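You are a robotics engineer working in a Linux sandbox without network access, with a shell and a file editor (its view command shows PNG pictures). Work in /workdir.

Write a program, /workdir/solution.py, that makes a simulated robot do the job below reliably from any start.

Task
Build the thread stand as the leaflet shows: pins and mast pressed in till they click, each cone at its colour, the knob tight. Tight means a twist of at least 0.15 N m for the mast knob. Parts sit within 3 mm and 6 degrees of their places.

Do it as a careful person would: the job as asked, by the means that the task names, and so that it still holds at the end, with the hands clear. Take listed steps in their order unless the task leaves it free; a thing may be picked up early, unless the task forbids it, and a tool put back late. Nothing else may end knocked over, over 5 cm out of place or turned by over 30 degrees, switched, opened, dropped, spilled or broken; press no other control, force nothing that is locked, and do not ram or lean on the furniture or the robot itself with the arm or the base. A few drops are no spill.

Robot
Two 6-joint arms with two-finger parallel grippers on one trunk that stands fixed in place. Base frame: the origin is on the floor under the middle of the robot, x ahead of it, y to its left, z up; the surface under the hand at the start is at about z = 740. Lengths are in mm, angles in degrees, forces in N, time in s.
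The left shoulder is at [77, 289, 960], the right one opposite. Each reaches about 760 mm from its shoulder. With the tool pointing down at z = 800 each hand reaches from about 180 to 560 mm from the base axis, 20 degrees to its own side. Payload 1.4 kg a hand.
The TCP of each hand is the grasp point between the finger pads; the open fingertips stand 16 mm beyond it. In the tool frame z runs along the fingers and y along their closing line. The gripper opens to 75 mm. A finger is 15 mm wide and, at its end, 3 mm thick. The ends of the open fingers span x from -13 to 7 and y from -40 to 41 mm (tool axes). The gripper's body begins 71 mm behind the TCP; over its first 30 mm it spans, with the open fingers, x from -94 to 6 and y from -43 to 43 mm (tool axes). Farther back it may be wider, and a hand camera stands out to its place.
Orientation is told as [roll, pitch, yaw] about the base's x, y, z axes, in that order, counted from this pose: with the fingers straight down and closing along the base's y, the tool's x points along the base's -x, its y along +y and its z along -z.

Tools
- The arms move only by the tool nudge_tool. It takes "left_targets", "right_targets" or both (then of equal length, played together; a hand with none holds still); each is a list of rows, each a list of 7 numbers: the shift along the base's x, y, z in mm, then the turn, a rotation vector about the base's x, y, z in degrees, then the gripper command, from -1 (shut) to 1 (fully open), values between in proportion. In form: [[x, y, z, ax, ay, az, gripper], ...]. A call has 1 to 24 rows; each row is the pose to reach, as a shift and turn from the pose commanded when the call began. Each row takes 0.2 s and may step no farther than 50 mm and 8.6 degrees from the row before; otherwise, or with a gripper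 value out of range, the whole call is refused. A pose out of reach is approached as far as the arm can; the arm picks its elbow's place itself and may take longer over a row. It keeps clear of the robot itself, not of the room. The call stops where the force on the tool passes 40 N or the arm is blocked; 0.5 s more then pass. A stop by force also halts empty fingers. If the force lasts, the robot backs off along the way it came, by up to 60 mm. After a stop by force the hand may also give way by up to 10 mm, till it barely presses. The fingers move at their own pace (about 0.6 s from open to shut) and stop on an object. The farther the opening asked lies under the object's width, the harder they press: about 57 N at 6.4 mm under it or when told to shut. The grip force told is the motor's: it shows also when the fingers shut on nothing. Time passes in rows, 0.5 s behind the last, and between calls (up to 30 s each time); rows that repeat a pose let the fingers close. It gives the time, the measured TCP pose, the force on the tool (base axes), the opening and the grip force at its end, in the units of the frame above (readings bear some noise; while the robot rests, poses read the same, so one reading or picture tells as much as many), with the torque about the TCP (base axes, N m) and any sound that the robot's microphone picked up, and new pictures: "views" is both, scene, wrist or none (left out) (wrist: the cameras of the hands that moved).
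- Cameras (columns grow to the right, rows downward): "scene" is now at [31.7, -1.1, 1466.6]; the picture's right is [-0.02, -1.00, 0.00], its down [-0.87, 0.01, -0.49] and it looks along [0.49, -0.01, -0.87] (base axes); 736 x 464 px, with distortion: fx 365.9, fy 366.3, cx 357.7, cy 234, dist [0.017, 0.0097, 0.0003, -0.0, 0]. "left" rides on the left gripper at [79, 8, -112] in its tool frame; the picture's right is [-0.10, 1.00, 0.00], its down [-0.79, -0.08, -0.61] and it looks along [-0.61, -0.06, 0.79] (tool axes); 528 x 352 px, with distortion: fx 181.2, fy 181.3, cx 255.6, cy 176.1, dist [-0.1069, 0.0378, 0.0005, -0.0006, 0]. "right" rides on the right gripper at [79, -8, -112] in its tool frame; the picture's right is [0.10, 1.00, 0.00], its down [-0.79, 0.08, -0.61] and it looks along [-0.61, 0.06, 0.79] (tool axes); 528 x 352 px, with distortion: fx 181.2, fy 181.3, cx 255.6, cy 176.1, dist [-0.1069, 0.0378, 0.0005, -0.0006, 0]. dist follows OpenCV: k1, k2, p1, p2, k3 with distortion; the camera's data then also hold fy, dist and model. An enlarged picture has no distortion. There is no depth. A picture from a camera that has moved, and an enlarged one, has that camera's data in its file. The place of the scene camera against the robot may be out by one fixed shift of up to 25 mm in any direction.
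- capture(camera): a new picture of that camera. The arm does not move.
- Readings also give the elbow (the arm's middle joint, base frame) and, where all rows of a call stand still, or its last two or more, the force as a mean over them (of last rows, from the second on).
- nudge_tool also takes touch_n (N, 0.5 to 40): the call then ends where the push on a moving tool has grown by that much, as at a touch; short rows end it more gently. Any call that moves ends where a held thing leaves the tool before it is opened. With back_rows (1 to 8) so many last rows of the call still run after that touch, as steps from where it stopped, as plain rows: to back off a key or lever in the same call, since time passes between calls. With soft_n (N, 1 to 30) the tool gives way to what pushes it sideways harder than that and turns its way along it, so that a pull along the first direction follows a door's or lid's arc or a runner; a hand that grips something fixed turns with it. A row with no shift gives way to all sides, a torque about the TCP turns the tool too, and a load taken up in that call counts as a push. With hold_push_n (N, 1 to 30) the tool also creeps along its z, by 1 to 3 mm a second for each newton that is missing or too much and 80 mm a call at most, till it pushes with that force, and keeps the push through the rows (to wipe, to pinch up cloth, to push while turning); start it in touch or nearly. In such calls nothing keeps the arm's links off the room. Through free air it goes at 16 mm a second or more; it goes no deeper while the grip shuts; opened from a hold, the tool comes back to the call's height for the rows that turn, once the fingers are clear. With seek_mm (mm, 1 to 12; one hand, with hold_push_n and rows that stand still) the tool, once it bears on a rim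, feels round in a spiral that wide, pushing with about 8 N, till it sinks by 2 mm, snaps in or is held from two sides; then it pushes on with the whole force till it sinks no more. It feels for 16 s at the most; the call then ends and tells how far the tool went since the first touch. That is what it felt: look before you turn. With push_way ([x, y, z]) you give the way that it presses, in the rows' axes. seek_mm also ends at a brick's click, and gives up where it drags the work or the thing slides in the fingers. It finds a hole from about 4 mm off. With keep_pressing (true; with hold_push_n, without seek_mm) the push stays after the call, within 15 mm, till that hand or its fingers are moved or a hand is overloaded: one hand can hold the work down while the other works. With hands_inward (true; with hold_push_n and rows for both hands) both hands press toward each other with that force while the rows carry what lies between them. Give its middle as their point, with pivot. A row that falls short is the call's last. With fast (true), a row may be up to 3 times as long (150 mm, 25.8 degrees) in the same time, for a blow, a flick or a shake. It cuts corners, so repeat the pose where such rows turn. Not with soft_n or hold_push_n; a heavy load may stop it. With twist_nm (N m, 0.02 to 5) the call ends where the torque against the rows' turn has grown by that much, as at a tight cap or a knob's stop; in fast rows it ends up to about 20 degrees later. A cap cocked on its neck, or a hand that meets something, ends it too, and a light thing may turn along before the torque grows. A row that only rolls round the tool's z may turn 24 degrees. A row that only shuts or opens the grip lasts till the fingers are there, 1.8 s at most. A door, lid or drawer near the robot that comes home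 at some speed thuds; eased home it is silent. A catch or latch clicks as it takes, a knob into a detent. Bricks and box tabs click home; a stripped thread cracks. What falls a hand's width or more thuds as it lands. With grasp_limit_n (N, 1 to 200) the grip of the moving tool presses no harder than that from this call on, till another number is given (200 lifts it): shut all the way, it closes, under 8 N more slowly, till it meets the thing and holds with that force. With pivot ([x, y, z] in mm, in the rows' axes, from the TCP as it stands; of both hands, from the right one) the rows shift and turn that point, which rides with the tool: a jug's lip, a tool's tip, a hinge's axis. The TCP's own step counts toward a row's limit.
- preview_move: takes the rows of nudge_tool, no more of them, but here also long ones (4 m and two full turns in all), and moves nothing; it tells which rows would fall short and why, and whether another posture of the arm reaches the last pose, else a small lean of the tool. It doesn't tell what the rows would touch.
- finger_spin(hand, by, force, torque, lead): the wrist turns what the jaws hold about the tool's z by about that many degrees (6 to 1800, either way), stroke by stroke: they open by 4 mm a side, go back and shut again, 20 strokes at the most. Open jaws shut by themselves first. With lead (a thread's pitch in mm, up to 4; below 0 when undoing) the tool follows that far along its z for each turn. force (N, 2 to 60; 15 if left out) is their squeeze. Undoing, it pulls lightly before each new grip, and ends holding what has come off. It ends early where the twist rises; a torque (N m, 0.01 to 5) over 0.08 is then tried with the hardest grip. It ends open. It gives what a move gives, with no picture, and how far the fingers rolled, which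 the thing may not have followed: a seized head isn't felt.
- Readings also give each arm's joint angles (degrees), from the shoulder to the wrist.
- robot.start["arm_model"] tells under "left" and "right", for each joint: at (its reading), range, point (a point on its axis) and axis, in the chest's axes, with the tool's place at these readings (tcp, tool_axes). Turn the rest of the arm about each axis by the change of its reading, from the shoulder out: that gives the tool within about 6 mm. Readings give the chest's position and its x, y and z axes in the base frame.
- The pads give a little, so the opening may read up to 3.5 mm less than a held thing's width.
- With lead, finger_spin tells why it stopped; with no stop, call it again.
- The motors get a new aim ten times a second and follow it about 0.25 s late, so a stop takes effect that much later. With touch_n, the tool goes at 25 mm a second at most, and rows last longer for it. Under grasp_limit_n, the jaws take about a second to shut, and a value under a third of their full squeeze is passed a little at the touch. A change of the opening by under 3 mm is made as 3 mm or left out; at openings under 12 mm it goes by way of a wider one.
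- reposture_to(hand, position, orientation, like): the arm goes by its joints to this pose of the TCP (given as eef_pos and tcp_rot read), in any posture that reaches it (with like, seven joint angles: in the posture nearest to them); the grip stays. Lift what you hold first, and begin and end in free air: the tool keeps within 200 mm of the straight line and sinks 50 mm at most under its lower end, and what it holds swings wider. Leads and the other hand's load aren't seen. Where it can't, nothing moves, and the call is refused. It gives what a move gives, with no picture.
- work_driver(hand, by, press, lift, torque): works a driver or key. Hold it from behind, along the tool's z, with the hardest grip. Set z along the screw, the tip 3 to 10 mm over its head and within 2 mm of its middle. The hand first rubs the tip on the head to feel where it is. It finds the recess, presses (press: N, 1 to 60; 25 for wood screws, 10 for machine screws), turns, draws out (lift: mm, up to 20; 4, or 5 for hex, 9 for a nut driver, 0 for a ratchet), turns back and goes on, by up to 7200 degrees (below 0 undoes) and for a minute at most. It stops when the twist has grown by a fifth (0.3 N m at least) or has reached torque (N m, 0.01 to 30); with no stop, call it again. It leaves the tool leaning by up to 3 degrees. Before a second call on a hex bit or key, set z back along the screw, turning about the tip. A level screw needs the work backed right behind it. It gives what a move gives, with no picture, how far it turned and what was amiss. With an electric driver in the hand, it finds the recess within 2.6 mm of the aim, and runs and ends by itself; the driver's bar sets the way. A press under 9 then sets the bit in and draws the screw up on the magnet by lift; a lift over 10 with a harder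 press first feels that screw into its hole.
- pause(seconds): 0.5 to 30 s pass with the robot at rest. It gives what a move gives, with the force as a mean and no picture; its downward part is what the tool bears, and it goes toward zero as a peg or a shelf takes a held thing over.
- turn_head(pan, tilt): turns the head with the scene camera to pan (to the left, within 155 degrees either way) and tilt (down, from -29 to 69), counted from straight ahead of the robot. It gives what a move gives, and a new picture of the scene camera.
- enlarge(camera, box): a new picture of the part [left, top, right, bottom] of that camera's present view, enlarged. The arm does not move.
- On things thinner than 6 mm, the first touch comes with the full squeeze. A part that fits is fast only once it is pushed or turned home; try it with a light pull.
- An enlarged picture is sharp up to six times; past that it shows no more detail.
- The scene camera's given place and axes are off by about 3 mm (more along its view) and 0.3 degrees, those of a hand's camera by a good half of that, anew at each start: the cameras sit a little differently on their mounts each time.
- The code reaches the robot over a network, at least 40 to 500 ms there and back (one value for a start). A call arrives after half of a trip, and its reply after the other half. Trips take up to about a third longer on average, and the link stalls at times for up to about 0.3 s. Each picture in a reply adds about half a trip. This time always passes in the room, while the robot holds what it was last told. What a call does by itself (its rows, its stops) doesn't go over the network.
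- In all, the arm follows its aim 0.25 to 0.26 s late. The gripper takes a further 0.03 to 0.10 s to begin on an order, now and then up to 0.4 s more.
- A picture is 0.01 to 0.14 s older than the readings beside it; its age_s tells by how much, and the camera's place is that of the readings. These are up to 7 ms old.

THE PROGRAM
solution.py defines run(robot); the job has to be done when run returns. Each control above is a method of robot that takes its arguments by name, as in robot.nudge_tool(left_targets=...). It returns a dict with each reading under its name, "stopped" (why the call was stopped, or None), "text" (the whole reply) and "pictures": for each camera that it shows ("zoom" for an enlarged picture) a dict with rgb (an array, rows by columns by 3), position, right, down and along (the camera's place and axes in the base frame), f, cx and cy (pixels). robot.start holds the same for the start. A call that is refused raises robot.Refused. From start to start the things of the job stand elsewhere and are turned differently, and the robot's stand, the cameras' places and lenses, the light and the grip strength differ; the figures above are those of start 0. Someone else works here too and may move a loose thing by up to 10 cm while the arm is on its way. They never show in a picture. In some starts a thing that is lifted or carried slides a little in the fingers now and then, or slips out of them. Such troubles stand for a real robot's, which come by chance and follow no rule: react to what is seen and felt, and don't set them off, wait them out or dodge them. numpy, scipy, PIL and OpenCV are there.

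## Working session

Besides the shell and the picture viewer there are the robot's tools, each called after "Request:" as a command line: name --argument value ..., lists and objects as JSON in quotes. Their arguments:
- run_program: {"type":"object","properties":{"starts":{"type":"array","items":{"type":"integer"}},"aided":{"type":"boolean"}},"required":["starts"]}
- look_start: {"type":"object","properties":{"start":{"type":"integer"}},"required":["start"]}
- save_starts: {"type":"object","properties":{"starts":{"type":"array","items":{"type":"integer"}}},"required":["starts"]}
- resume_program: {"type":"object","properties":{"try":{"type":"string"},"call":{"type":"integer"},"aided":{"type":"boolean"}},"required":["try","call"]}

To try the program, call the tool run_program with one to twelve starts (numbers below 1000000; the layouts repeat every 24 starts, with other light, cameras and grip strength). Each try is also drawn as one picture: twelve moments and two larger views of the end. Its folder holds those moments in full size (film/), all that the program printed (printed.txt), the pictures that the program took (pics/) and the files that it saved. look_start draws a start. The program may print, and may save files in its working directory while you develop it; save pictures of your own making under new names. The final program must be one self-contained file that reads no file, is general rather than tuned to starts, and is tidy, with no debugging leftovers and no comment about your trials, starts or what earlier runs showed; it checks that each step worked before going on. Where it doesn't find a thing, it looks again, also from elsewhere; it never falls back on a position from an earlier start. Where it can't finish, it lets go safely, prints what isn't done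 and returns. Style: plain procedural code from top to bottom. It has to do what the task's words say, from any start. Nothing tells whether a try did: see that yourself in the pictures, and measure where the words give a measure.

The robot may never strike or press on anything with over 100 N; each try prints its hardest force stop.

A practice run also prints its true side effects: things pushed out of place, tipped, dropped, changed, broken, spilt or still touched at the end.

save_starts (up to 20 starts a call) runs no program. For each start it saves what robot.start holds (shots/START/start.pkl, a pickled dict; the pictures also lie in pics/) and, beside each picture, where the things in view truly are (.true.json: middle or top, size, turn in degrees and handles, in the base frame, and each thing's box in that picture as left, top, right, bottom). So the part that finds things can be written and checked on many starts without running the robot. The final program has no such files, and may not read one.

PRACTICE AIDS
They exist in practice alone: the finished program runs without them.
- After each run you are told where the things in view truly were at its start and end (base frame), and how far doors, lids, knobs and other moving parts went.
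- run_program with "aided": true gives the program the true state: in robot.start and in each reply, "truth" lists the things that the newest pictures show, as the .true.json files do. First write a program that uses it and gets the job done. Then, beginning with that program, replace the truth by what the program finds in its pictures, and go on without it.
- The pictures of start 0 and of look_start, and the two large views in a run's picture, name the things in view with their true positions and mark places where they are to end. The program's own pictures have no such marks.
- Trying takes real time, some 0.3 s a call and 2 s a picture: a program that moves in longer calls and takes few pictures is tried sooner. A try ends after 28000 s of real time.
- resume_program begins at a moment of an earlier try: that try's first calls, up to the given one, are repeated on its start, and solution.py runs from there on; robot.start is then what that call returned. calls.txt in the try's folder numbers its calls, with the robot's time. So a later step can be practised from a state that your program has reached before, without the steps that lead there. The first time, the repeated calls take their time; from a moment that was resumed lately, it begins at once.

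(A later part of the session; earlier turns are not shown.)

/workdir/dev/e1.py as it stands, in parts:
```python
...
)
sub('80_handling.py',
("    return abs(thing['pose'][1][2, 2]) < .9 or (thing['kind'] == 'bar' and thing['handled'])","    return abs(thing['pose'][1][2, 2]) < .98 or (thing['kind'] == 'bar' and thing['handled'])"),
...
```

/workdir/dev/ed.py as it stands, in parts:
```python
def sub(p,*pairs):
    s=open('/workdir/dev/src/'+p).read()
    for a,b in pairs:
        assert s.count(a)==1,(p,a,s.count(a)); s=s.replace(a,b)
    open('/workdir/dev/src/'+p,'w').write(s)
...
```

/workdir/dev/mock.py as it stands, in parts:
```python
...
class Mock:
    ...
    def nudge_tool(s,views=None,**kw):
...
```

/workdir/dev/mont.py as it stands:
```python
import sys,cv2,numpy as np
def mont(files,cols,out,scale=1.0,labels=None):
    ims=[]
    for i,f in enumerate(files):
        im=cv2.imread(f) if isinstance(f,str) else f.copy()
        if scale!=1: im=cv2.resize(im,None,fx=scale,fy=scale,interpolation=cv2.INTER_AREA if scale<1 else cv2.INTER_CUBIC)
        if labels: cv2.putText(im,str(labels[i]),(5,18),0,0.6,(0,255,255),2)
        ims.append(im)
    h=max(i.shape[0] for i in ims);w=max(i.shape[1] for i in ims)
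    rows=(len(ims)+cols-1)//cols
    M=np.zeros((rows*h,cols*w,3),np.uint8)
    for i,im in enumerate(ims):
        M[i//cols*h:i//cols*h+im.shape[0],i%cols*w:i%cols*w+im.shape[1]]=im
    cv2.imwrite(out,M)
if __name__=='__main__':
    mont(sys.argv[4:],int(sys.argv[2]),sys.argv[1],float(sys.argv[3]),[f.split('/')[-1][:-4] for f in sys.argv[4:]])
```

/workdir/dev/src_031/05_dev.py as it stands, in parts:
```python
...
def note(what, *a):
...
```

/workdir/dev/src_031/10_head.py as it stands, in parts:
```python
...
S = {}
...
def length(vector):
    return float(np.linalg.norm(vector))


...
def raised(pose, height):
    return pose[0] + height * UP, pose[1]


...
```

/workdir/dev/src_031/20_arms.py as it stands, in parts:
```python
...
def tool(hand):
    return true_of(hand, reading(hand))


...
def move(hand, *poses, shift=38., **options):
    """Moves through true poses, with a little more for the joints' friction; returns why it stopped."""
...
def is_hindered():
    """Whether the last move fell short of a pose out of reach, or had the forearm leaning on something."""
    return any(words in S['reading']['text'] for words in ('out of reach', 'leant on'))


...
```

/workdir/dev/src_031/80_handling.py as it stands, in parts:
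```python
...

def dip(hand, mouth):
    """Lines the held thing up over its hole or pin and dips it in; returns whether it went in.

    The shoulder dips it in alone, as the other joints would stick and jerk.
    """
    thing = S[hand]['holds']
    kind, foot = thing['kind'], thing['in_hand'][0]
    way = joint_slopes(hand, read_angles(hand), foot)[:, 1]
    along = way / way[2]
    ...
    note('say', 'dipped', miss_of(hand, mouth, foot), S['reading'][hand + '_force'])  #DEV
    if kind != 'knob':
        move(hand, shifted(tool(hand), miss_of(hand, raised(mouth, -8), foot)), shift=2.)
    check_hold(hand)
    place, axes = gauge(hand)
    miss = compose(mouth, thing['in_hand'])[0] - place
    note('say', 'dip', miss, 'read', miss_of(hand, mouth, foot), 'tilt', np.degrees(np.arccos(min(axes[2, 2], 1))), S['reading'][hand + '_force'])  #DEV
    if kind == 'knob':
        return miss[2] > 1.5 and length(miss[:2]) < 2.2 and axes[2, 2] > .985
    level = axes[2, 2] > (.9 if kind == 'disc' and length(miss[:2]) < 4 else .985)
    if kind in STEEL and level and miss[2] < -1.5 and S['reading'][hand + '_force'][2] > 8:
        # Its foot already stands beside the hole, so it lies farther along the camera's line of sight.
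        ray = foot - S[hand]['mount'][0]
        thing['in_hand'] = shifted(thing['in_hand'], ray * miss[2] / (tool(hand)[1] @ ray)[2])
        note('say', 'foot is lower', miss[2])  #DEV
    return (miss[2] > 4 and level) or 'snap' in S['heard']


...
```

View /tmp/a.png

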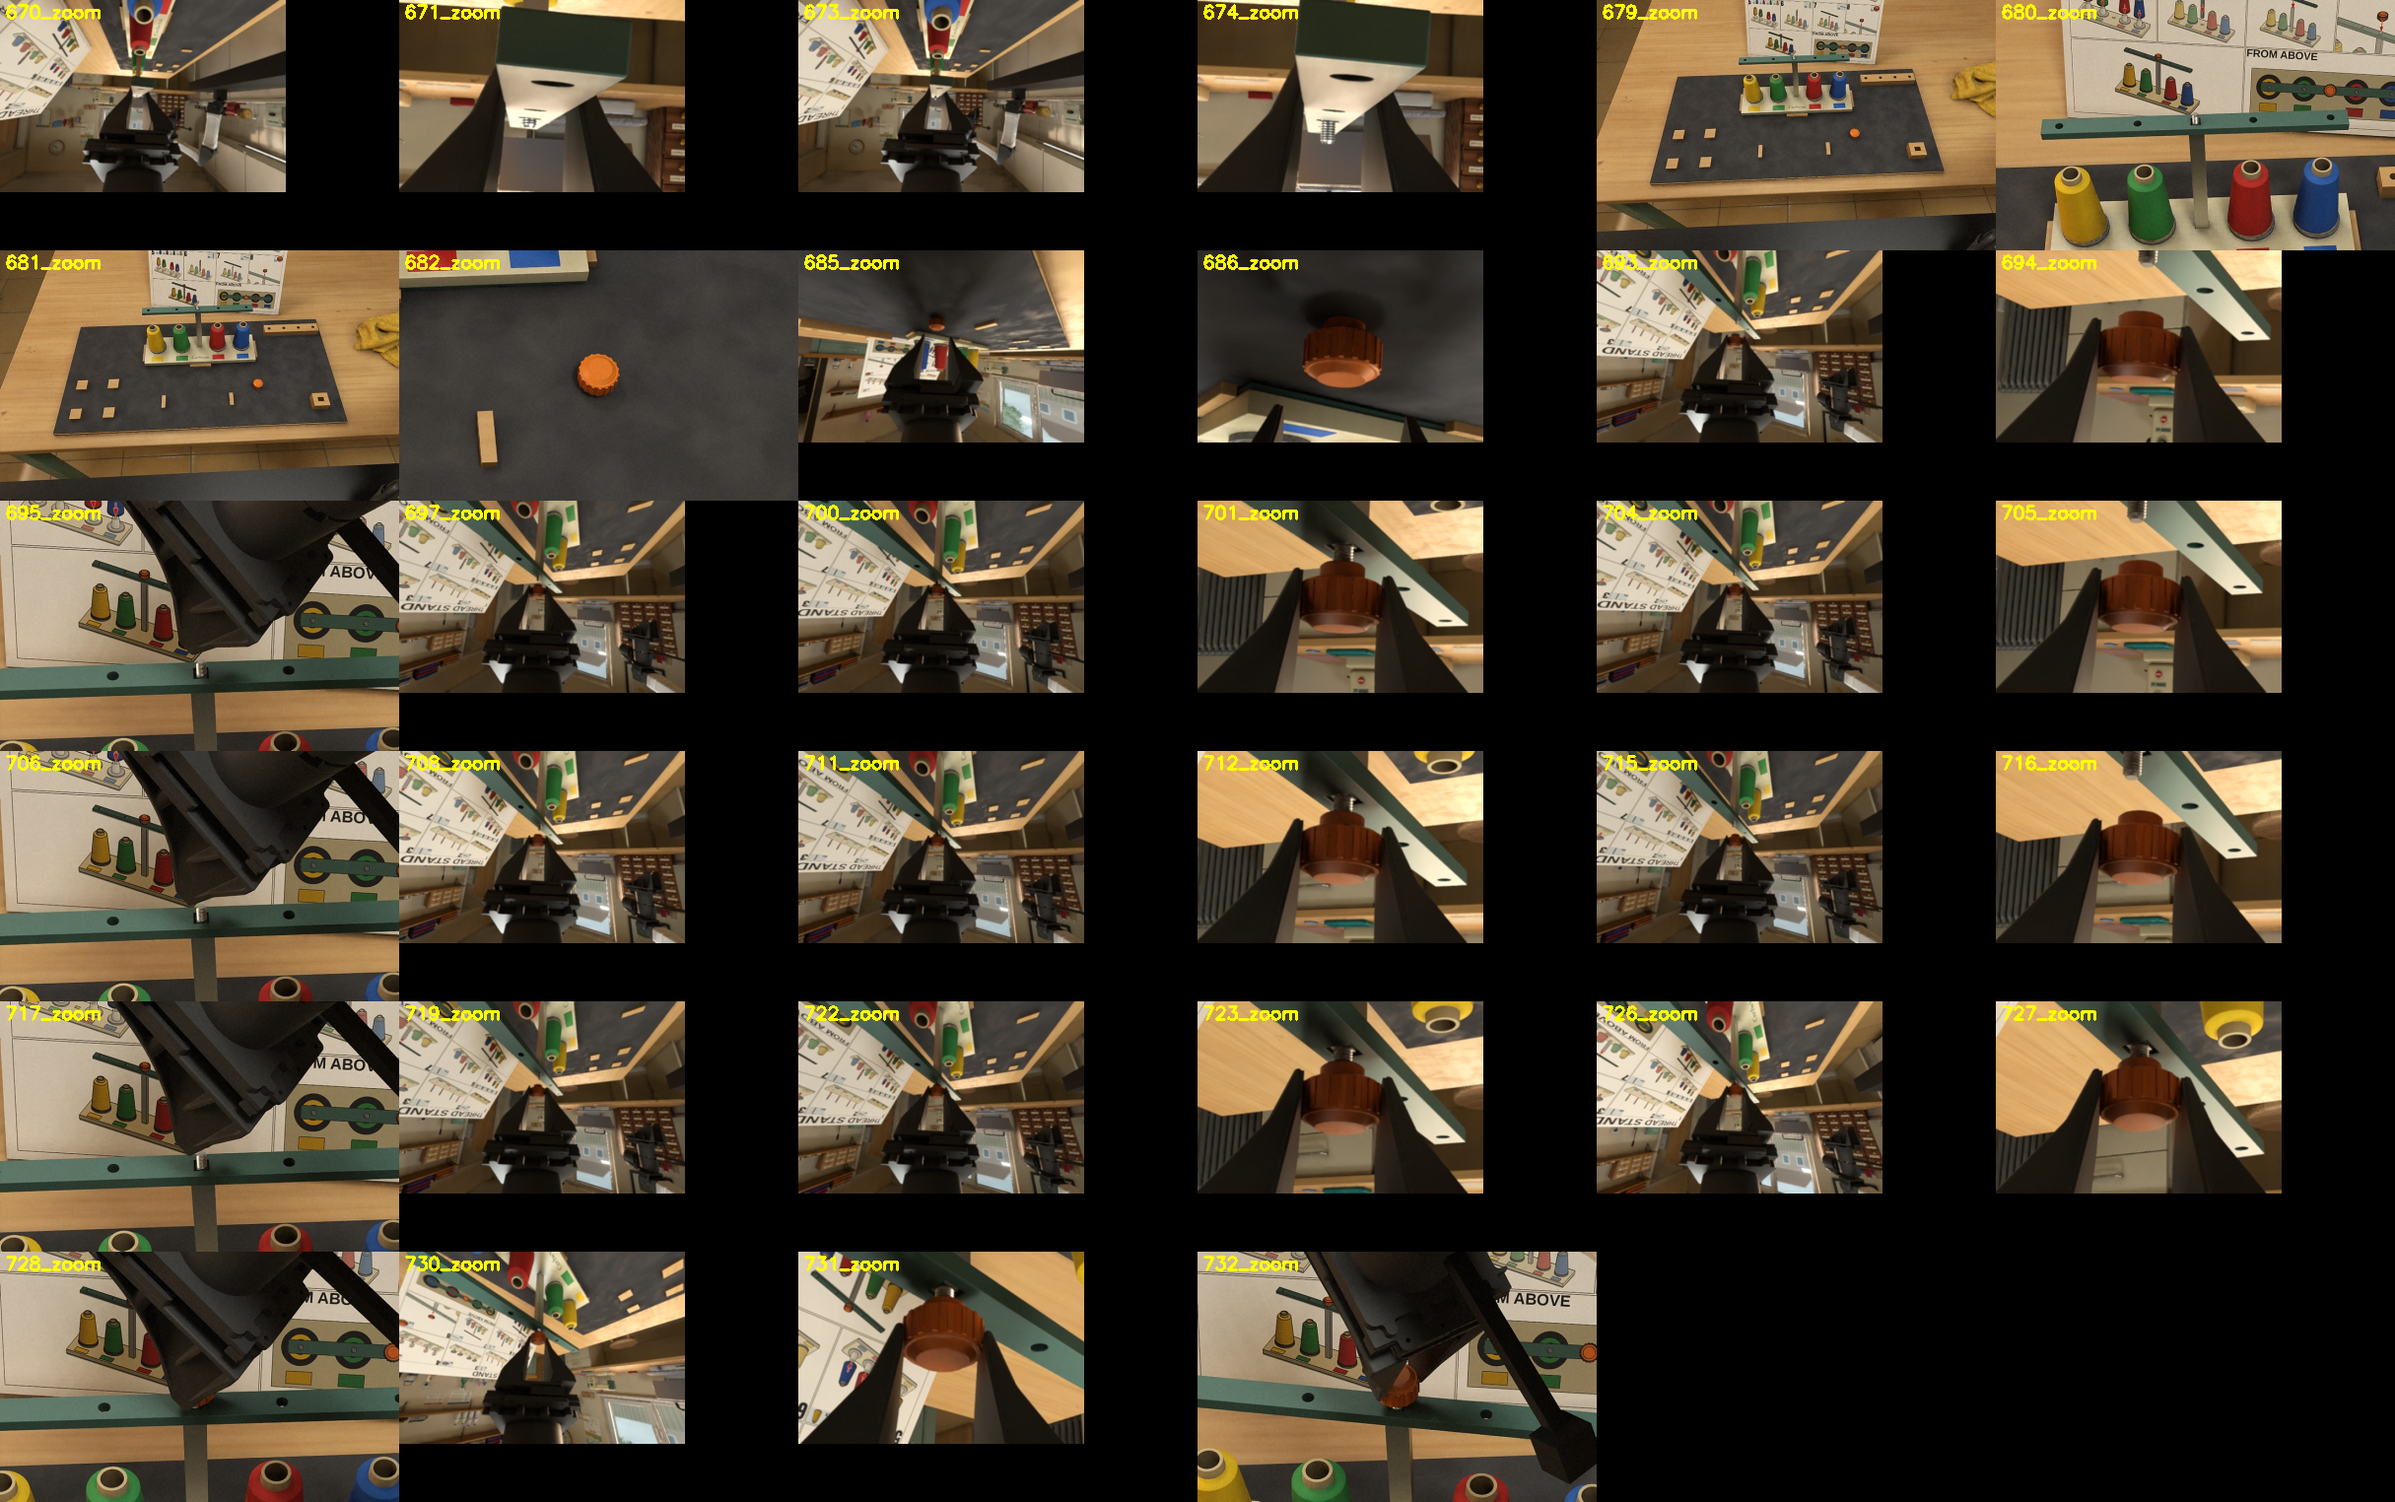

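```bash
cd /workdir; cat > solution.py <<'E'
import numpy as np, cv2
def run(robot):
    r = robot.start
    def show(tag, r):
        print(tag, r['right_eef_pos'], 'F', r['right_force'], 'T', r['right_ft_torque'], 'w', r['right_gripper_width'], 'g', r['right_grip_force'], r['stopped'])
    def pic(tag):
        for cam, box in (('scene', [270, 80, 480, 212]), ('right', [200, 110, 320, 190])):
            p = robot.enlarge(camera=cam, box=box)['pictures']['zoom']; cv2.imwrite(f'{tag}_{cam}.jpg', p['rgb'][:, :, ::-1])
    go = lambda dz, n=1, **k: robot.nudge_tool(right_targets=[[0, 0, dz * (i + 1) / n, 0, 0, 0, -1] for i in range(n)] + [[0, 0, dz, 0, 0, 0, -1]], views='none', **k)
    show('start', go(0)); pic('a0')
    for k in range(6):
        show(f'up{k}', go(2.5)); pic(f'a{k+1}')
    show('back', go(-15, 5)); pic('b0')
    show('weak', go(0, grasp_limit_n=1.5))
    for k in range(8):
        show(f'up{k}', go(2.5)); pic(f'b{k+1}')
E
```

```text
(no output)
```

Request:
resume_program --try "031_start122" --call 668

```text
start 122: the program ran to its end; ended at 1135 s after 49 calls; force stops 0; side effects: stand knob is still touched; picture: runs/032_start122/film.png
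truly, at the start (base frame, mm): felt disc middle [430.0, 335.0, 761.0], turned -90.0 degrees; cone holder middle [303.0, -101.0, 766.0], turned 72.0 degrees; yellow overlock cone middle [547.0, 345.0, 793.0], turned 107.0 degrees; felt disc middle [430.0, 250.0, 761.0], turned -90.0 degrees; cone holder middle [281.0, -167.0, 755.0], turned -118.0 degrees; green overlock cone middle [687.0, 298.0, 782.0], turned -157.0 degrees; felt disc middle [345.0, 335.0, 761.0], turned -90.0 degrees; cone holder middle [429.0, -350.0, 766.0], turned 169.0 degrees; red overlock cone middle [515.0, 250.0, 793.0], turned -90.0 degrees; felt disc middle [345.0, 250.0, 761.0], turned -90.0 degrees; cone holder middle [305.0, -233.0, 766.0], turned 69.0 degrees; blue overlock cone middle [577.0, 269.0, 793.0], turned 86.0 degrees; thread guide bar middle [370.0, 20.0, 763.0], turned -90.0 degrees; spool pin middle [595.0, -203.0, 792.0], turned -90.0 degrees; spool pin middle [595.0, -248.0, 792.0], turned -90.0 degrees; spool pin middle [595.0, -293.0, 792.0], turned -90.0 degrees
truly, at the end (base frame, mm): felt disc middle [540.0, 62.0, 771.0], turned -150.0 degrees; cone holder middle [539.0, 133.0, 789.0], turned 134.0 degrees; yellow overlock cone middle [538.0, 133.0, 816.0], turned 88.0 degrees; felt disc middle [540.0, -42.0, 771.0], turned -120.0 degrees; cone holder middle [540.0, -111.0, 789.0], turned 139.0 degrees; green overlock cone middle [539.0, 63.0, 816.0], turned -141.0 degrees; felt disc middle [540.0, 132.0, 771.0], turned -158.0 degrees; cone holder middle [540.0, 62.0, 789.0], turned -175.0 degrees; red overlock cone middle [540.0, -41.0, 816.0], turned -120.0 degrees; felt disc middle [541.0, -112.0, 771.0], turned -133.0 degrees; cone holder middle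 [540.0, -42.0, 789.0], turned 143.0 degrees; blue overlock cone middle [539.0, -112.0, 816.0], turned 5.0 degrees; thread guide bar middle [540.0, 10.0, 921.0], turned -90.0 degrees; spool pin middle [540.0, -42.0, 798.0], turned -75.0 degrees; spool pin middle [539.0, 133.0, 799.0], turned -43.0 degrees; spool pin middle [540.0, 62.0, 798.0], turned -44.0 degrees
start [535.3, 10.5, 953.5] F [-2.6, -2.0, 5.5] T [-0.07, -0.05, -0.05] w 24.2 g 16.5 None
up0 [535.0, 10.9, 954.0] F [-1.7, -1.7, 3.5] T [-0.02, -0.11, -0.01] w 24.2 g 16.6 None
up1 [534.9, 10.7, 954.6] F [-4.8, -1.3, -2.2] T [0.05, -0.1, 0.02] w 24.2 g 16.4 None
up2 [534.9, 10.5, 955.0] F [-3.9, -1.6, -4.3] T [0.01, -0.12, 0.03] w 24.2 g 16.2 None
up3 [535.0, 9.9, 955.6] F [-4.6, -1.4, -5.7] T [0.04, -0.12, 0.0] w 24.2 g 16.3 None
up4 [535.3, 9.3, 956.4] F [0.2, 1.7, -6.5] T [-0.02, -0.08, 0.02] w 24.2 g 16.5 None
up5 [534.9, 8.8, 956.8] F [-1.7, -0.9, -8.1] T [0.03, -0.09, 0.01] w 24.2 g 15.6 None
back [535.8, 9.6, 953.6] F [-0.1, -1.0, 9.1] T [-0.11, -0.03, -0.04] w 24.2 g 16.3 None
weak [535.8, 10.5, 952.1] F [-1.2, -1.3, 1.9] T [-0.04, -0.11, 0.0] w 24.4 g 3.5 None
up0 [535.2, 11.2, 952.7] F [-3.6, -2.3, -2.6] T [0.04, -0.05, 0.01] w 24.4 g 3.1 None
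up1 [535.4, 10.8, 953.2] F [-4.3, -1.8, -4.9] T [0.01, -0.04, 0.03] w 24.4 g 3.5 None
up2 [534.9, 10.6, 954.5] F [-4.4, -2.1, -4.8] T [0.03, -0.05, 0.0] w 24.4 g 3.9 None
up3 [535.9, 9.2, 956.7] F [3.6, 1.1, 0.6] T [-0.1, -0.01, -0.04] w 24.4 g 3.1 None
up4 [535.4, 8.6, 958.1] F [-2.6, -0.5, -4.6] T [0.02, -0.04, 0.06] w 24.4 g 3.5 None
up5 [535.1, 8.3, 959.9] F [-4.2, -1.7, -6.1] T [0.04, -0.02, 0.01] w 24.4 g 3.2 None
up6 [535.0, 8.1, 963.6] F [-1.9, -1.0, -2.4] T [-0.01, -0.06, 0.03] w 24.2 g 2.4 None
up7 [534.8, 7.6, 966.5] F [-4.5, -2.4, -4.1] T [-0.02, -0.03, 0.01] w 24.2 g 2.2 None
```

```bash
cd /workdir; cp dev/final_031.py solution.py; cd dev; R=../runs/032_start122; python3 mont.py /tmp/a.png 6 0.6 $R/a0_right.jpg $R/a2_right.jpg $R/a4_right.jpg $R/a6_right.jpg $R/a0_scene.jpg $R/a6_scene.jpg $R/b0_right.jpg $R/b3_right.jpg $R/b6_right.jpg $R/b8_right.jpg $R/b0_scene.jpg $R/b8_scene.jpg
```

```text
(no output)
```

View /tmp/a.png

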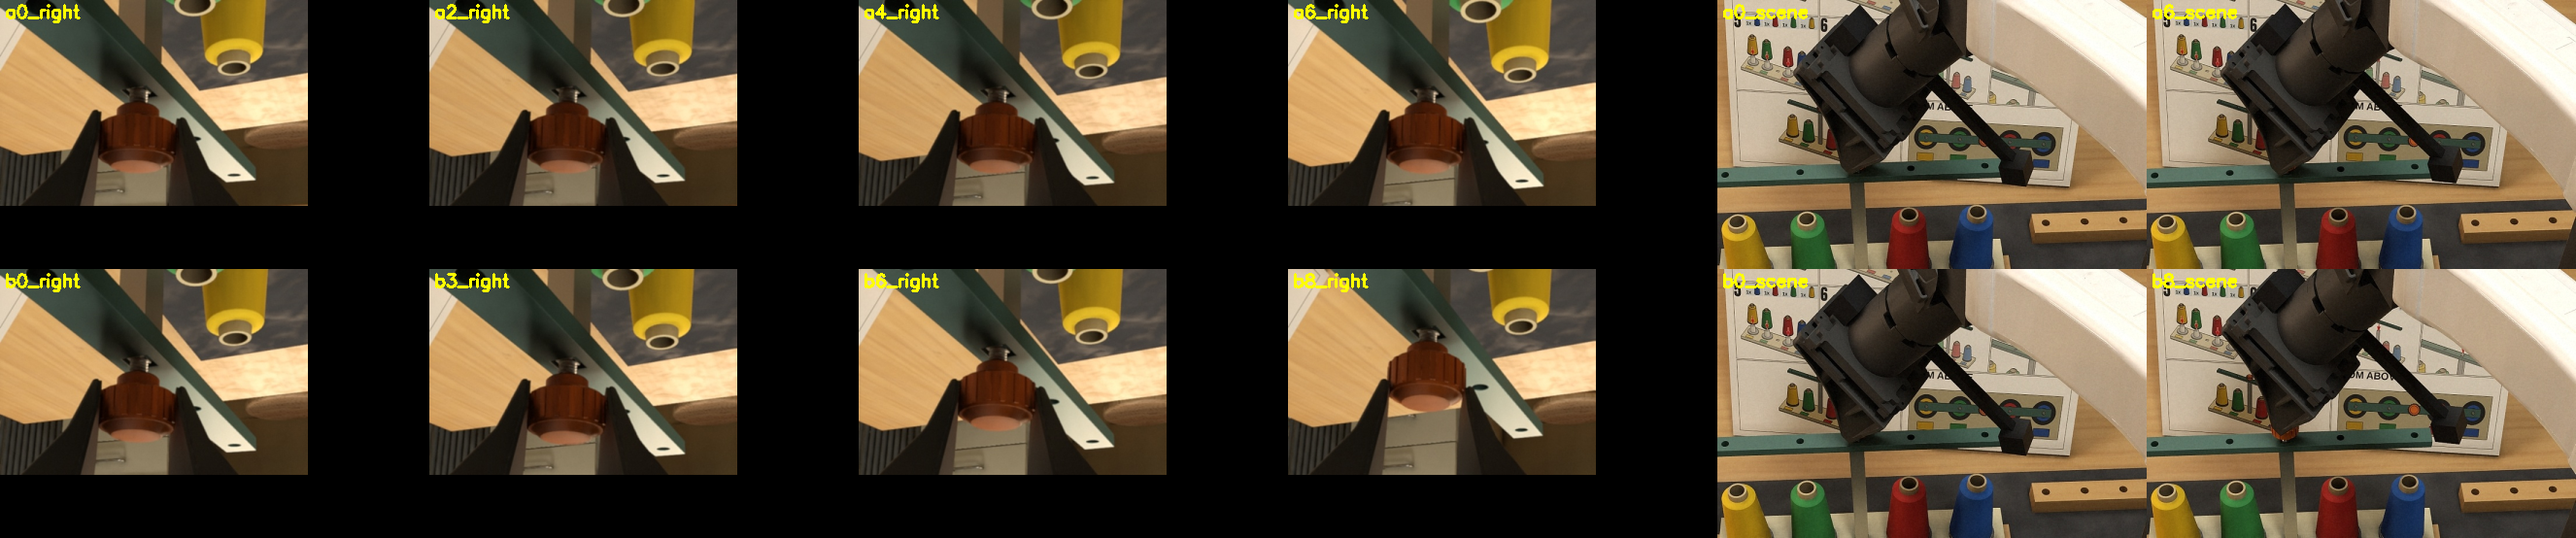

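```bash
cd /workdir/dev; python3 - <<'E'
from ed import *
sub('80_handling.py',('''def dip(hand, mouth):''','''def is_caught(hand):
    """Tries with a light pull whether the held thing is fast; a longer pull would lift the whole stand."""
    before = tool(hand)
    move(hand, raised(before, 10), shift=3., rest=3)
    caught = tool(hand)[0][2] - before[0][2] < 6 and not is_hindered()
    note('say', 'PULL', tool(hand)[0] - before[0], S['reading'][hand + '_force'], caught)  #DEV
    if caught:
        move(hand, before, shift=3.)
    return caught


def dip(hand, mouth):'''),
('''        return miss[2] > 1.5 and length(miss[:2]) < 2.2 and axes[2, 2] > .985
''','''        if miss[2] > 1.5 and length(miss[:2]) < 2.2 and axes[2, 2] > .985 and thing.setdefault('pulls', []).append(1) is None and len(thing['pulls']) > 2: return True  #DEV
        return is_caught(hand)
'''))
E
sed -n '/^def dip/,/^def set_down/p' src/80_handling.py; ./build.sh x0.py
```

```text
def dip(hand, mouth):
    """Lines the held thing up over its hole or pin and dips it in; returns whether it went in.

    The shoulder dips it in alone, as the other joints would stick and jerk.
    """
    thing = S[hand]['holds']
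    kind, foot = thing['kind'], thing['in_hand'][0]
    way = joint_slopes(hand, read_angles(hand), foot)[:, 1]
    along = way / way[2]
    settle(hand, shifted(mouth, 3.5 * along), AIM.get(kind, 1.3), foot, along)
    command, depth = joints(hand, S[hand]['command'])[0], 4.5 - miss_of(hand, mouth, foot)[2]
    ahead = command[1] - read_angles(hand)[1]
    steps = np.linspace(.4, 1, 3) * (JOINT_PLAY[1] - ahead - depth / way[2])
    drive(hand, [command + [0, step, 0, 0, 0, 0] for step in steps])
    note('say', 'dipped', miss_of(hand, mouth, foot), S['reading'][hand + '_force'])  #DEV
    if kind != 'knob':
        move(hand, shifted(tool(hand), miss_of(hand, raised(mouth, -8), foot)), shift=2.)
    check_hold(hand)
    place, axes = gauge(hand)
    miss = compose(mouth, thing['in_hand'])[0] - place
    note('say', 'dip', miss, 'read', miss_of(hand, mouth, foot), 'tilt', np.degrees(np.arccos(min(axes[2, 2], 1))), S['reading'][hand + '_force'])  #DEV
    if kind == 'knob':
        if miss[2] > 1.5 and length(miss[:2]) < 2.2 and axes[2, 2] > .985 and thing.setdefault('pulls', []).append(1) is None and len(thing['pulls']) > 2: return True  #DEV
        return is_caught(hand)
    level = axes[2, 2] > (.9 if kind == 'disc' and length(miss[:2]) < 4 else .985)
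    if kind in STEEL and level and miss[2] < -1.5 and S['reading'][hand + '_force'][2] > 8:
        # Its foot already stands beside the hole, so it lies farther along the camera's line of sight.
        ray = foot - S[hand]['mount'][0]
        thing['in_hand'] = shifted(thing['in_hand'], ray * miss[2] / (tool(hand)[1] @ ray)[2])
        note('say', 'foot is lower', miss[2])  #DEV
    return (miss[2] > 4 and level) or 'snap' in S['heard']


def set_down(hand, goal, entry, last):
```

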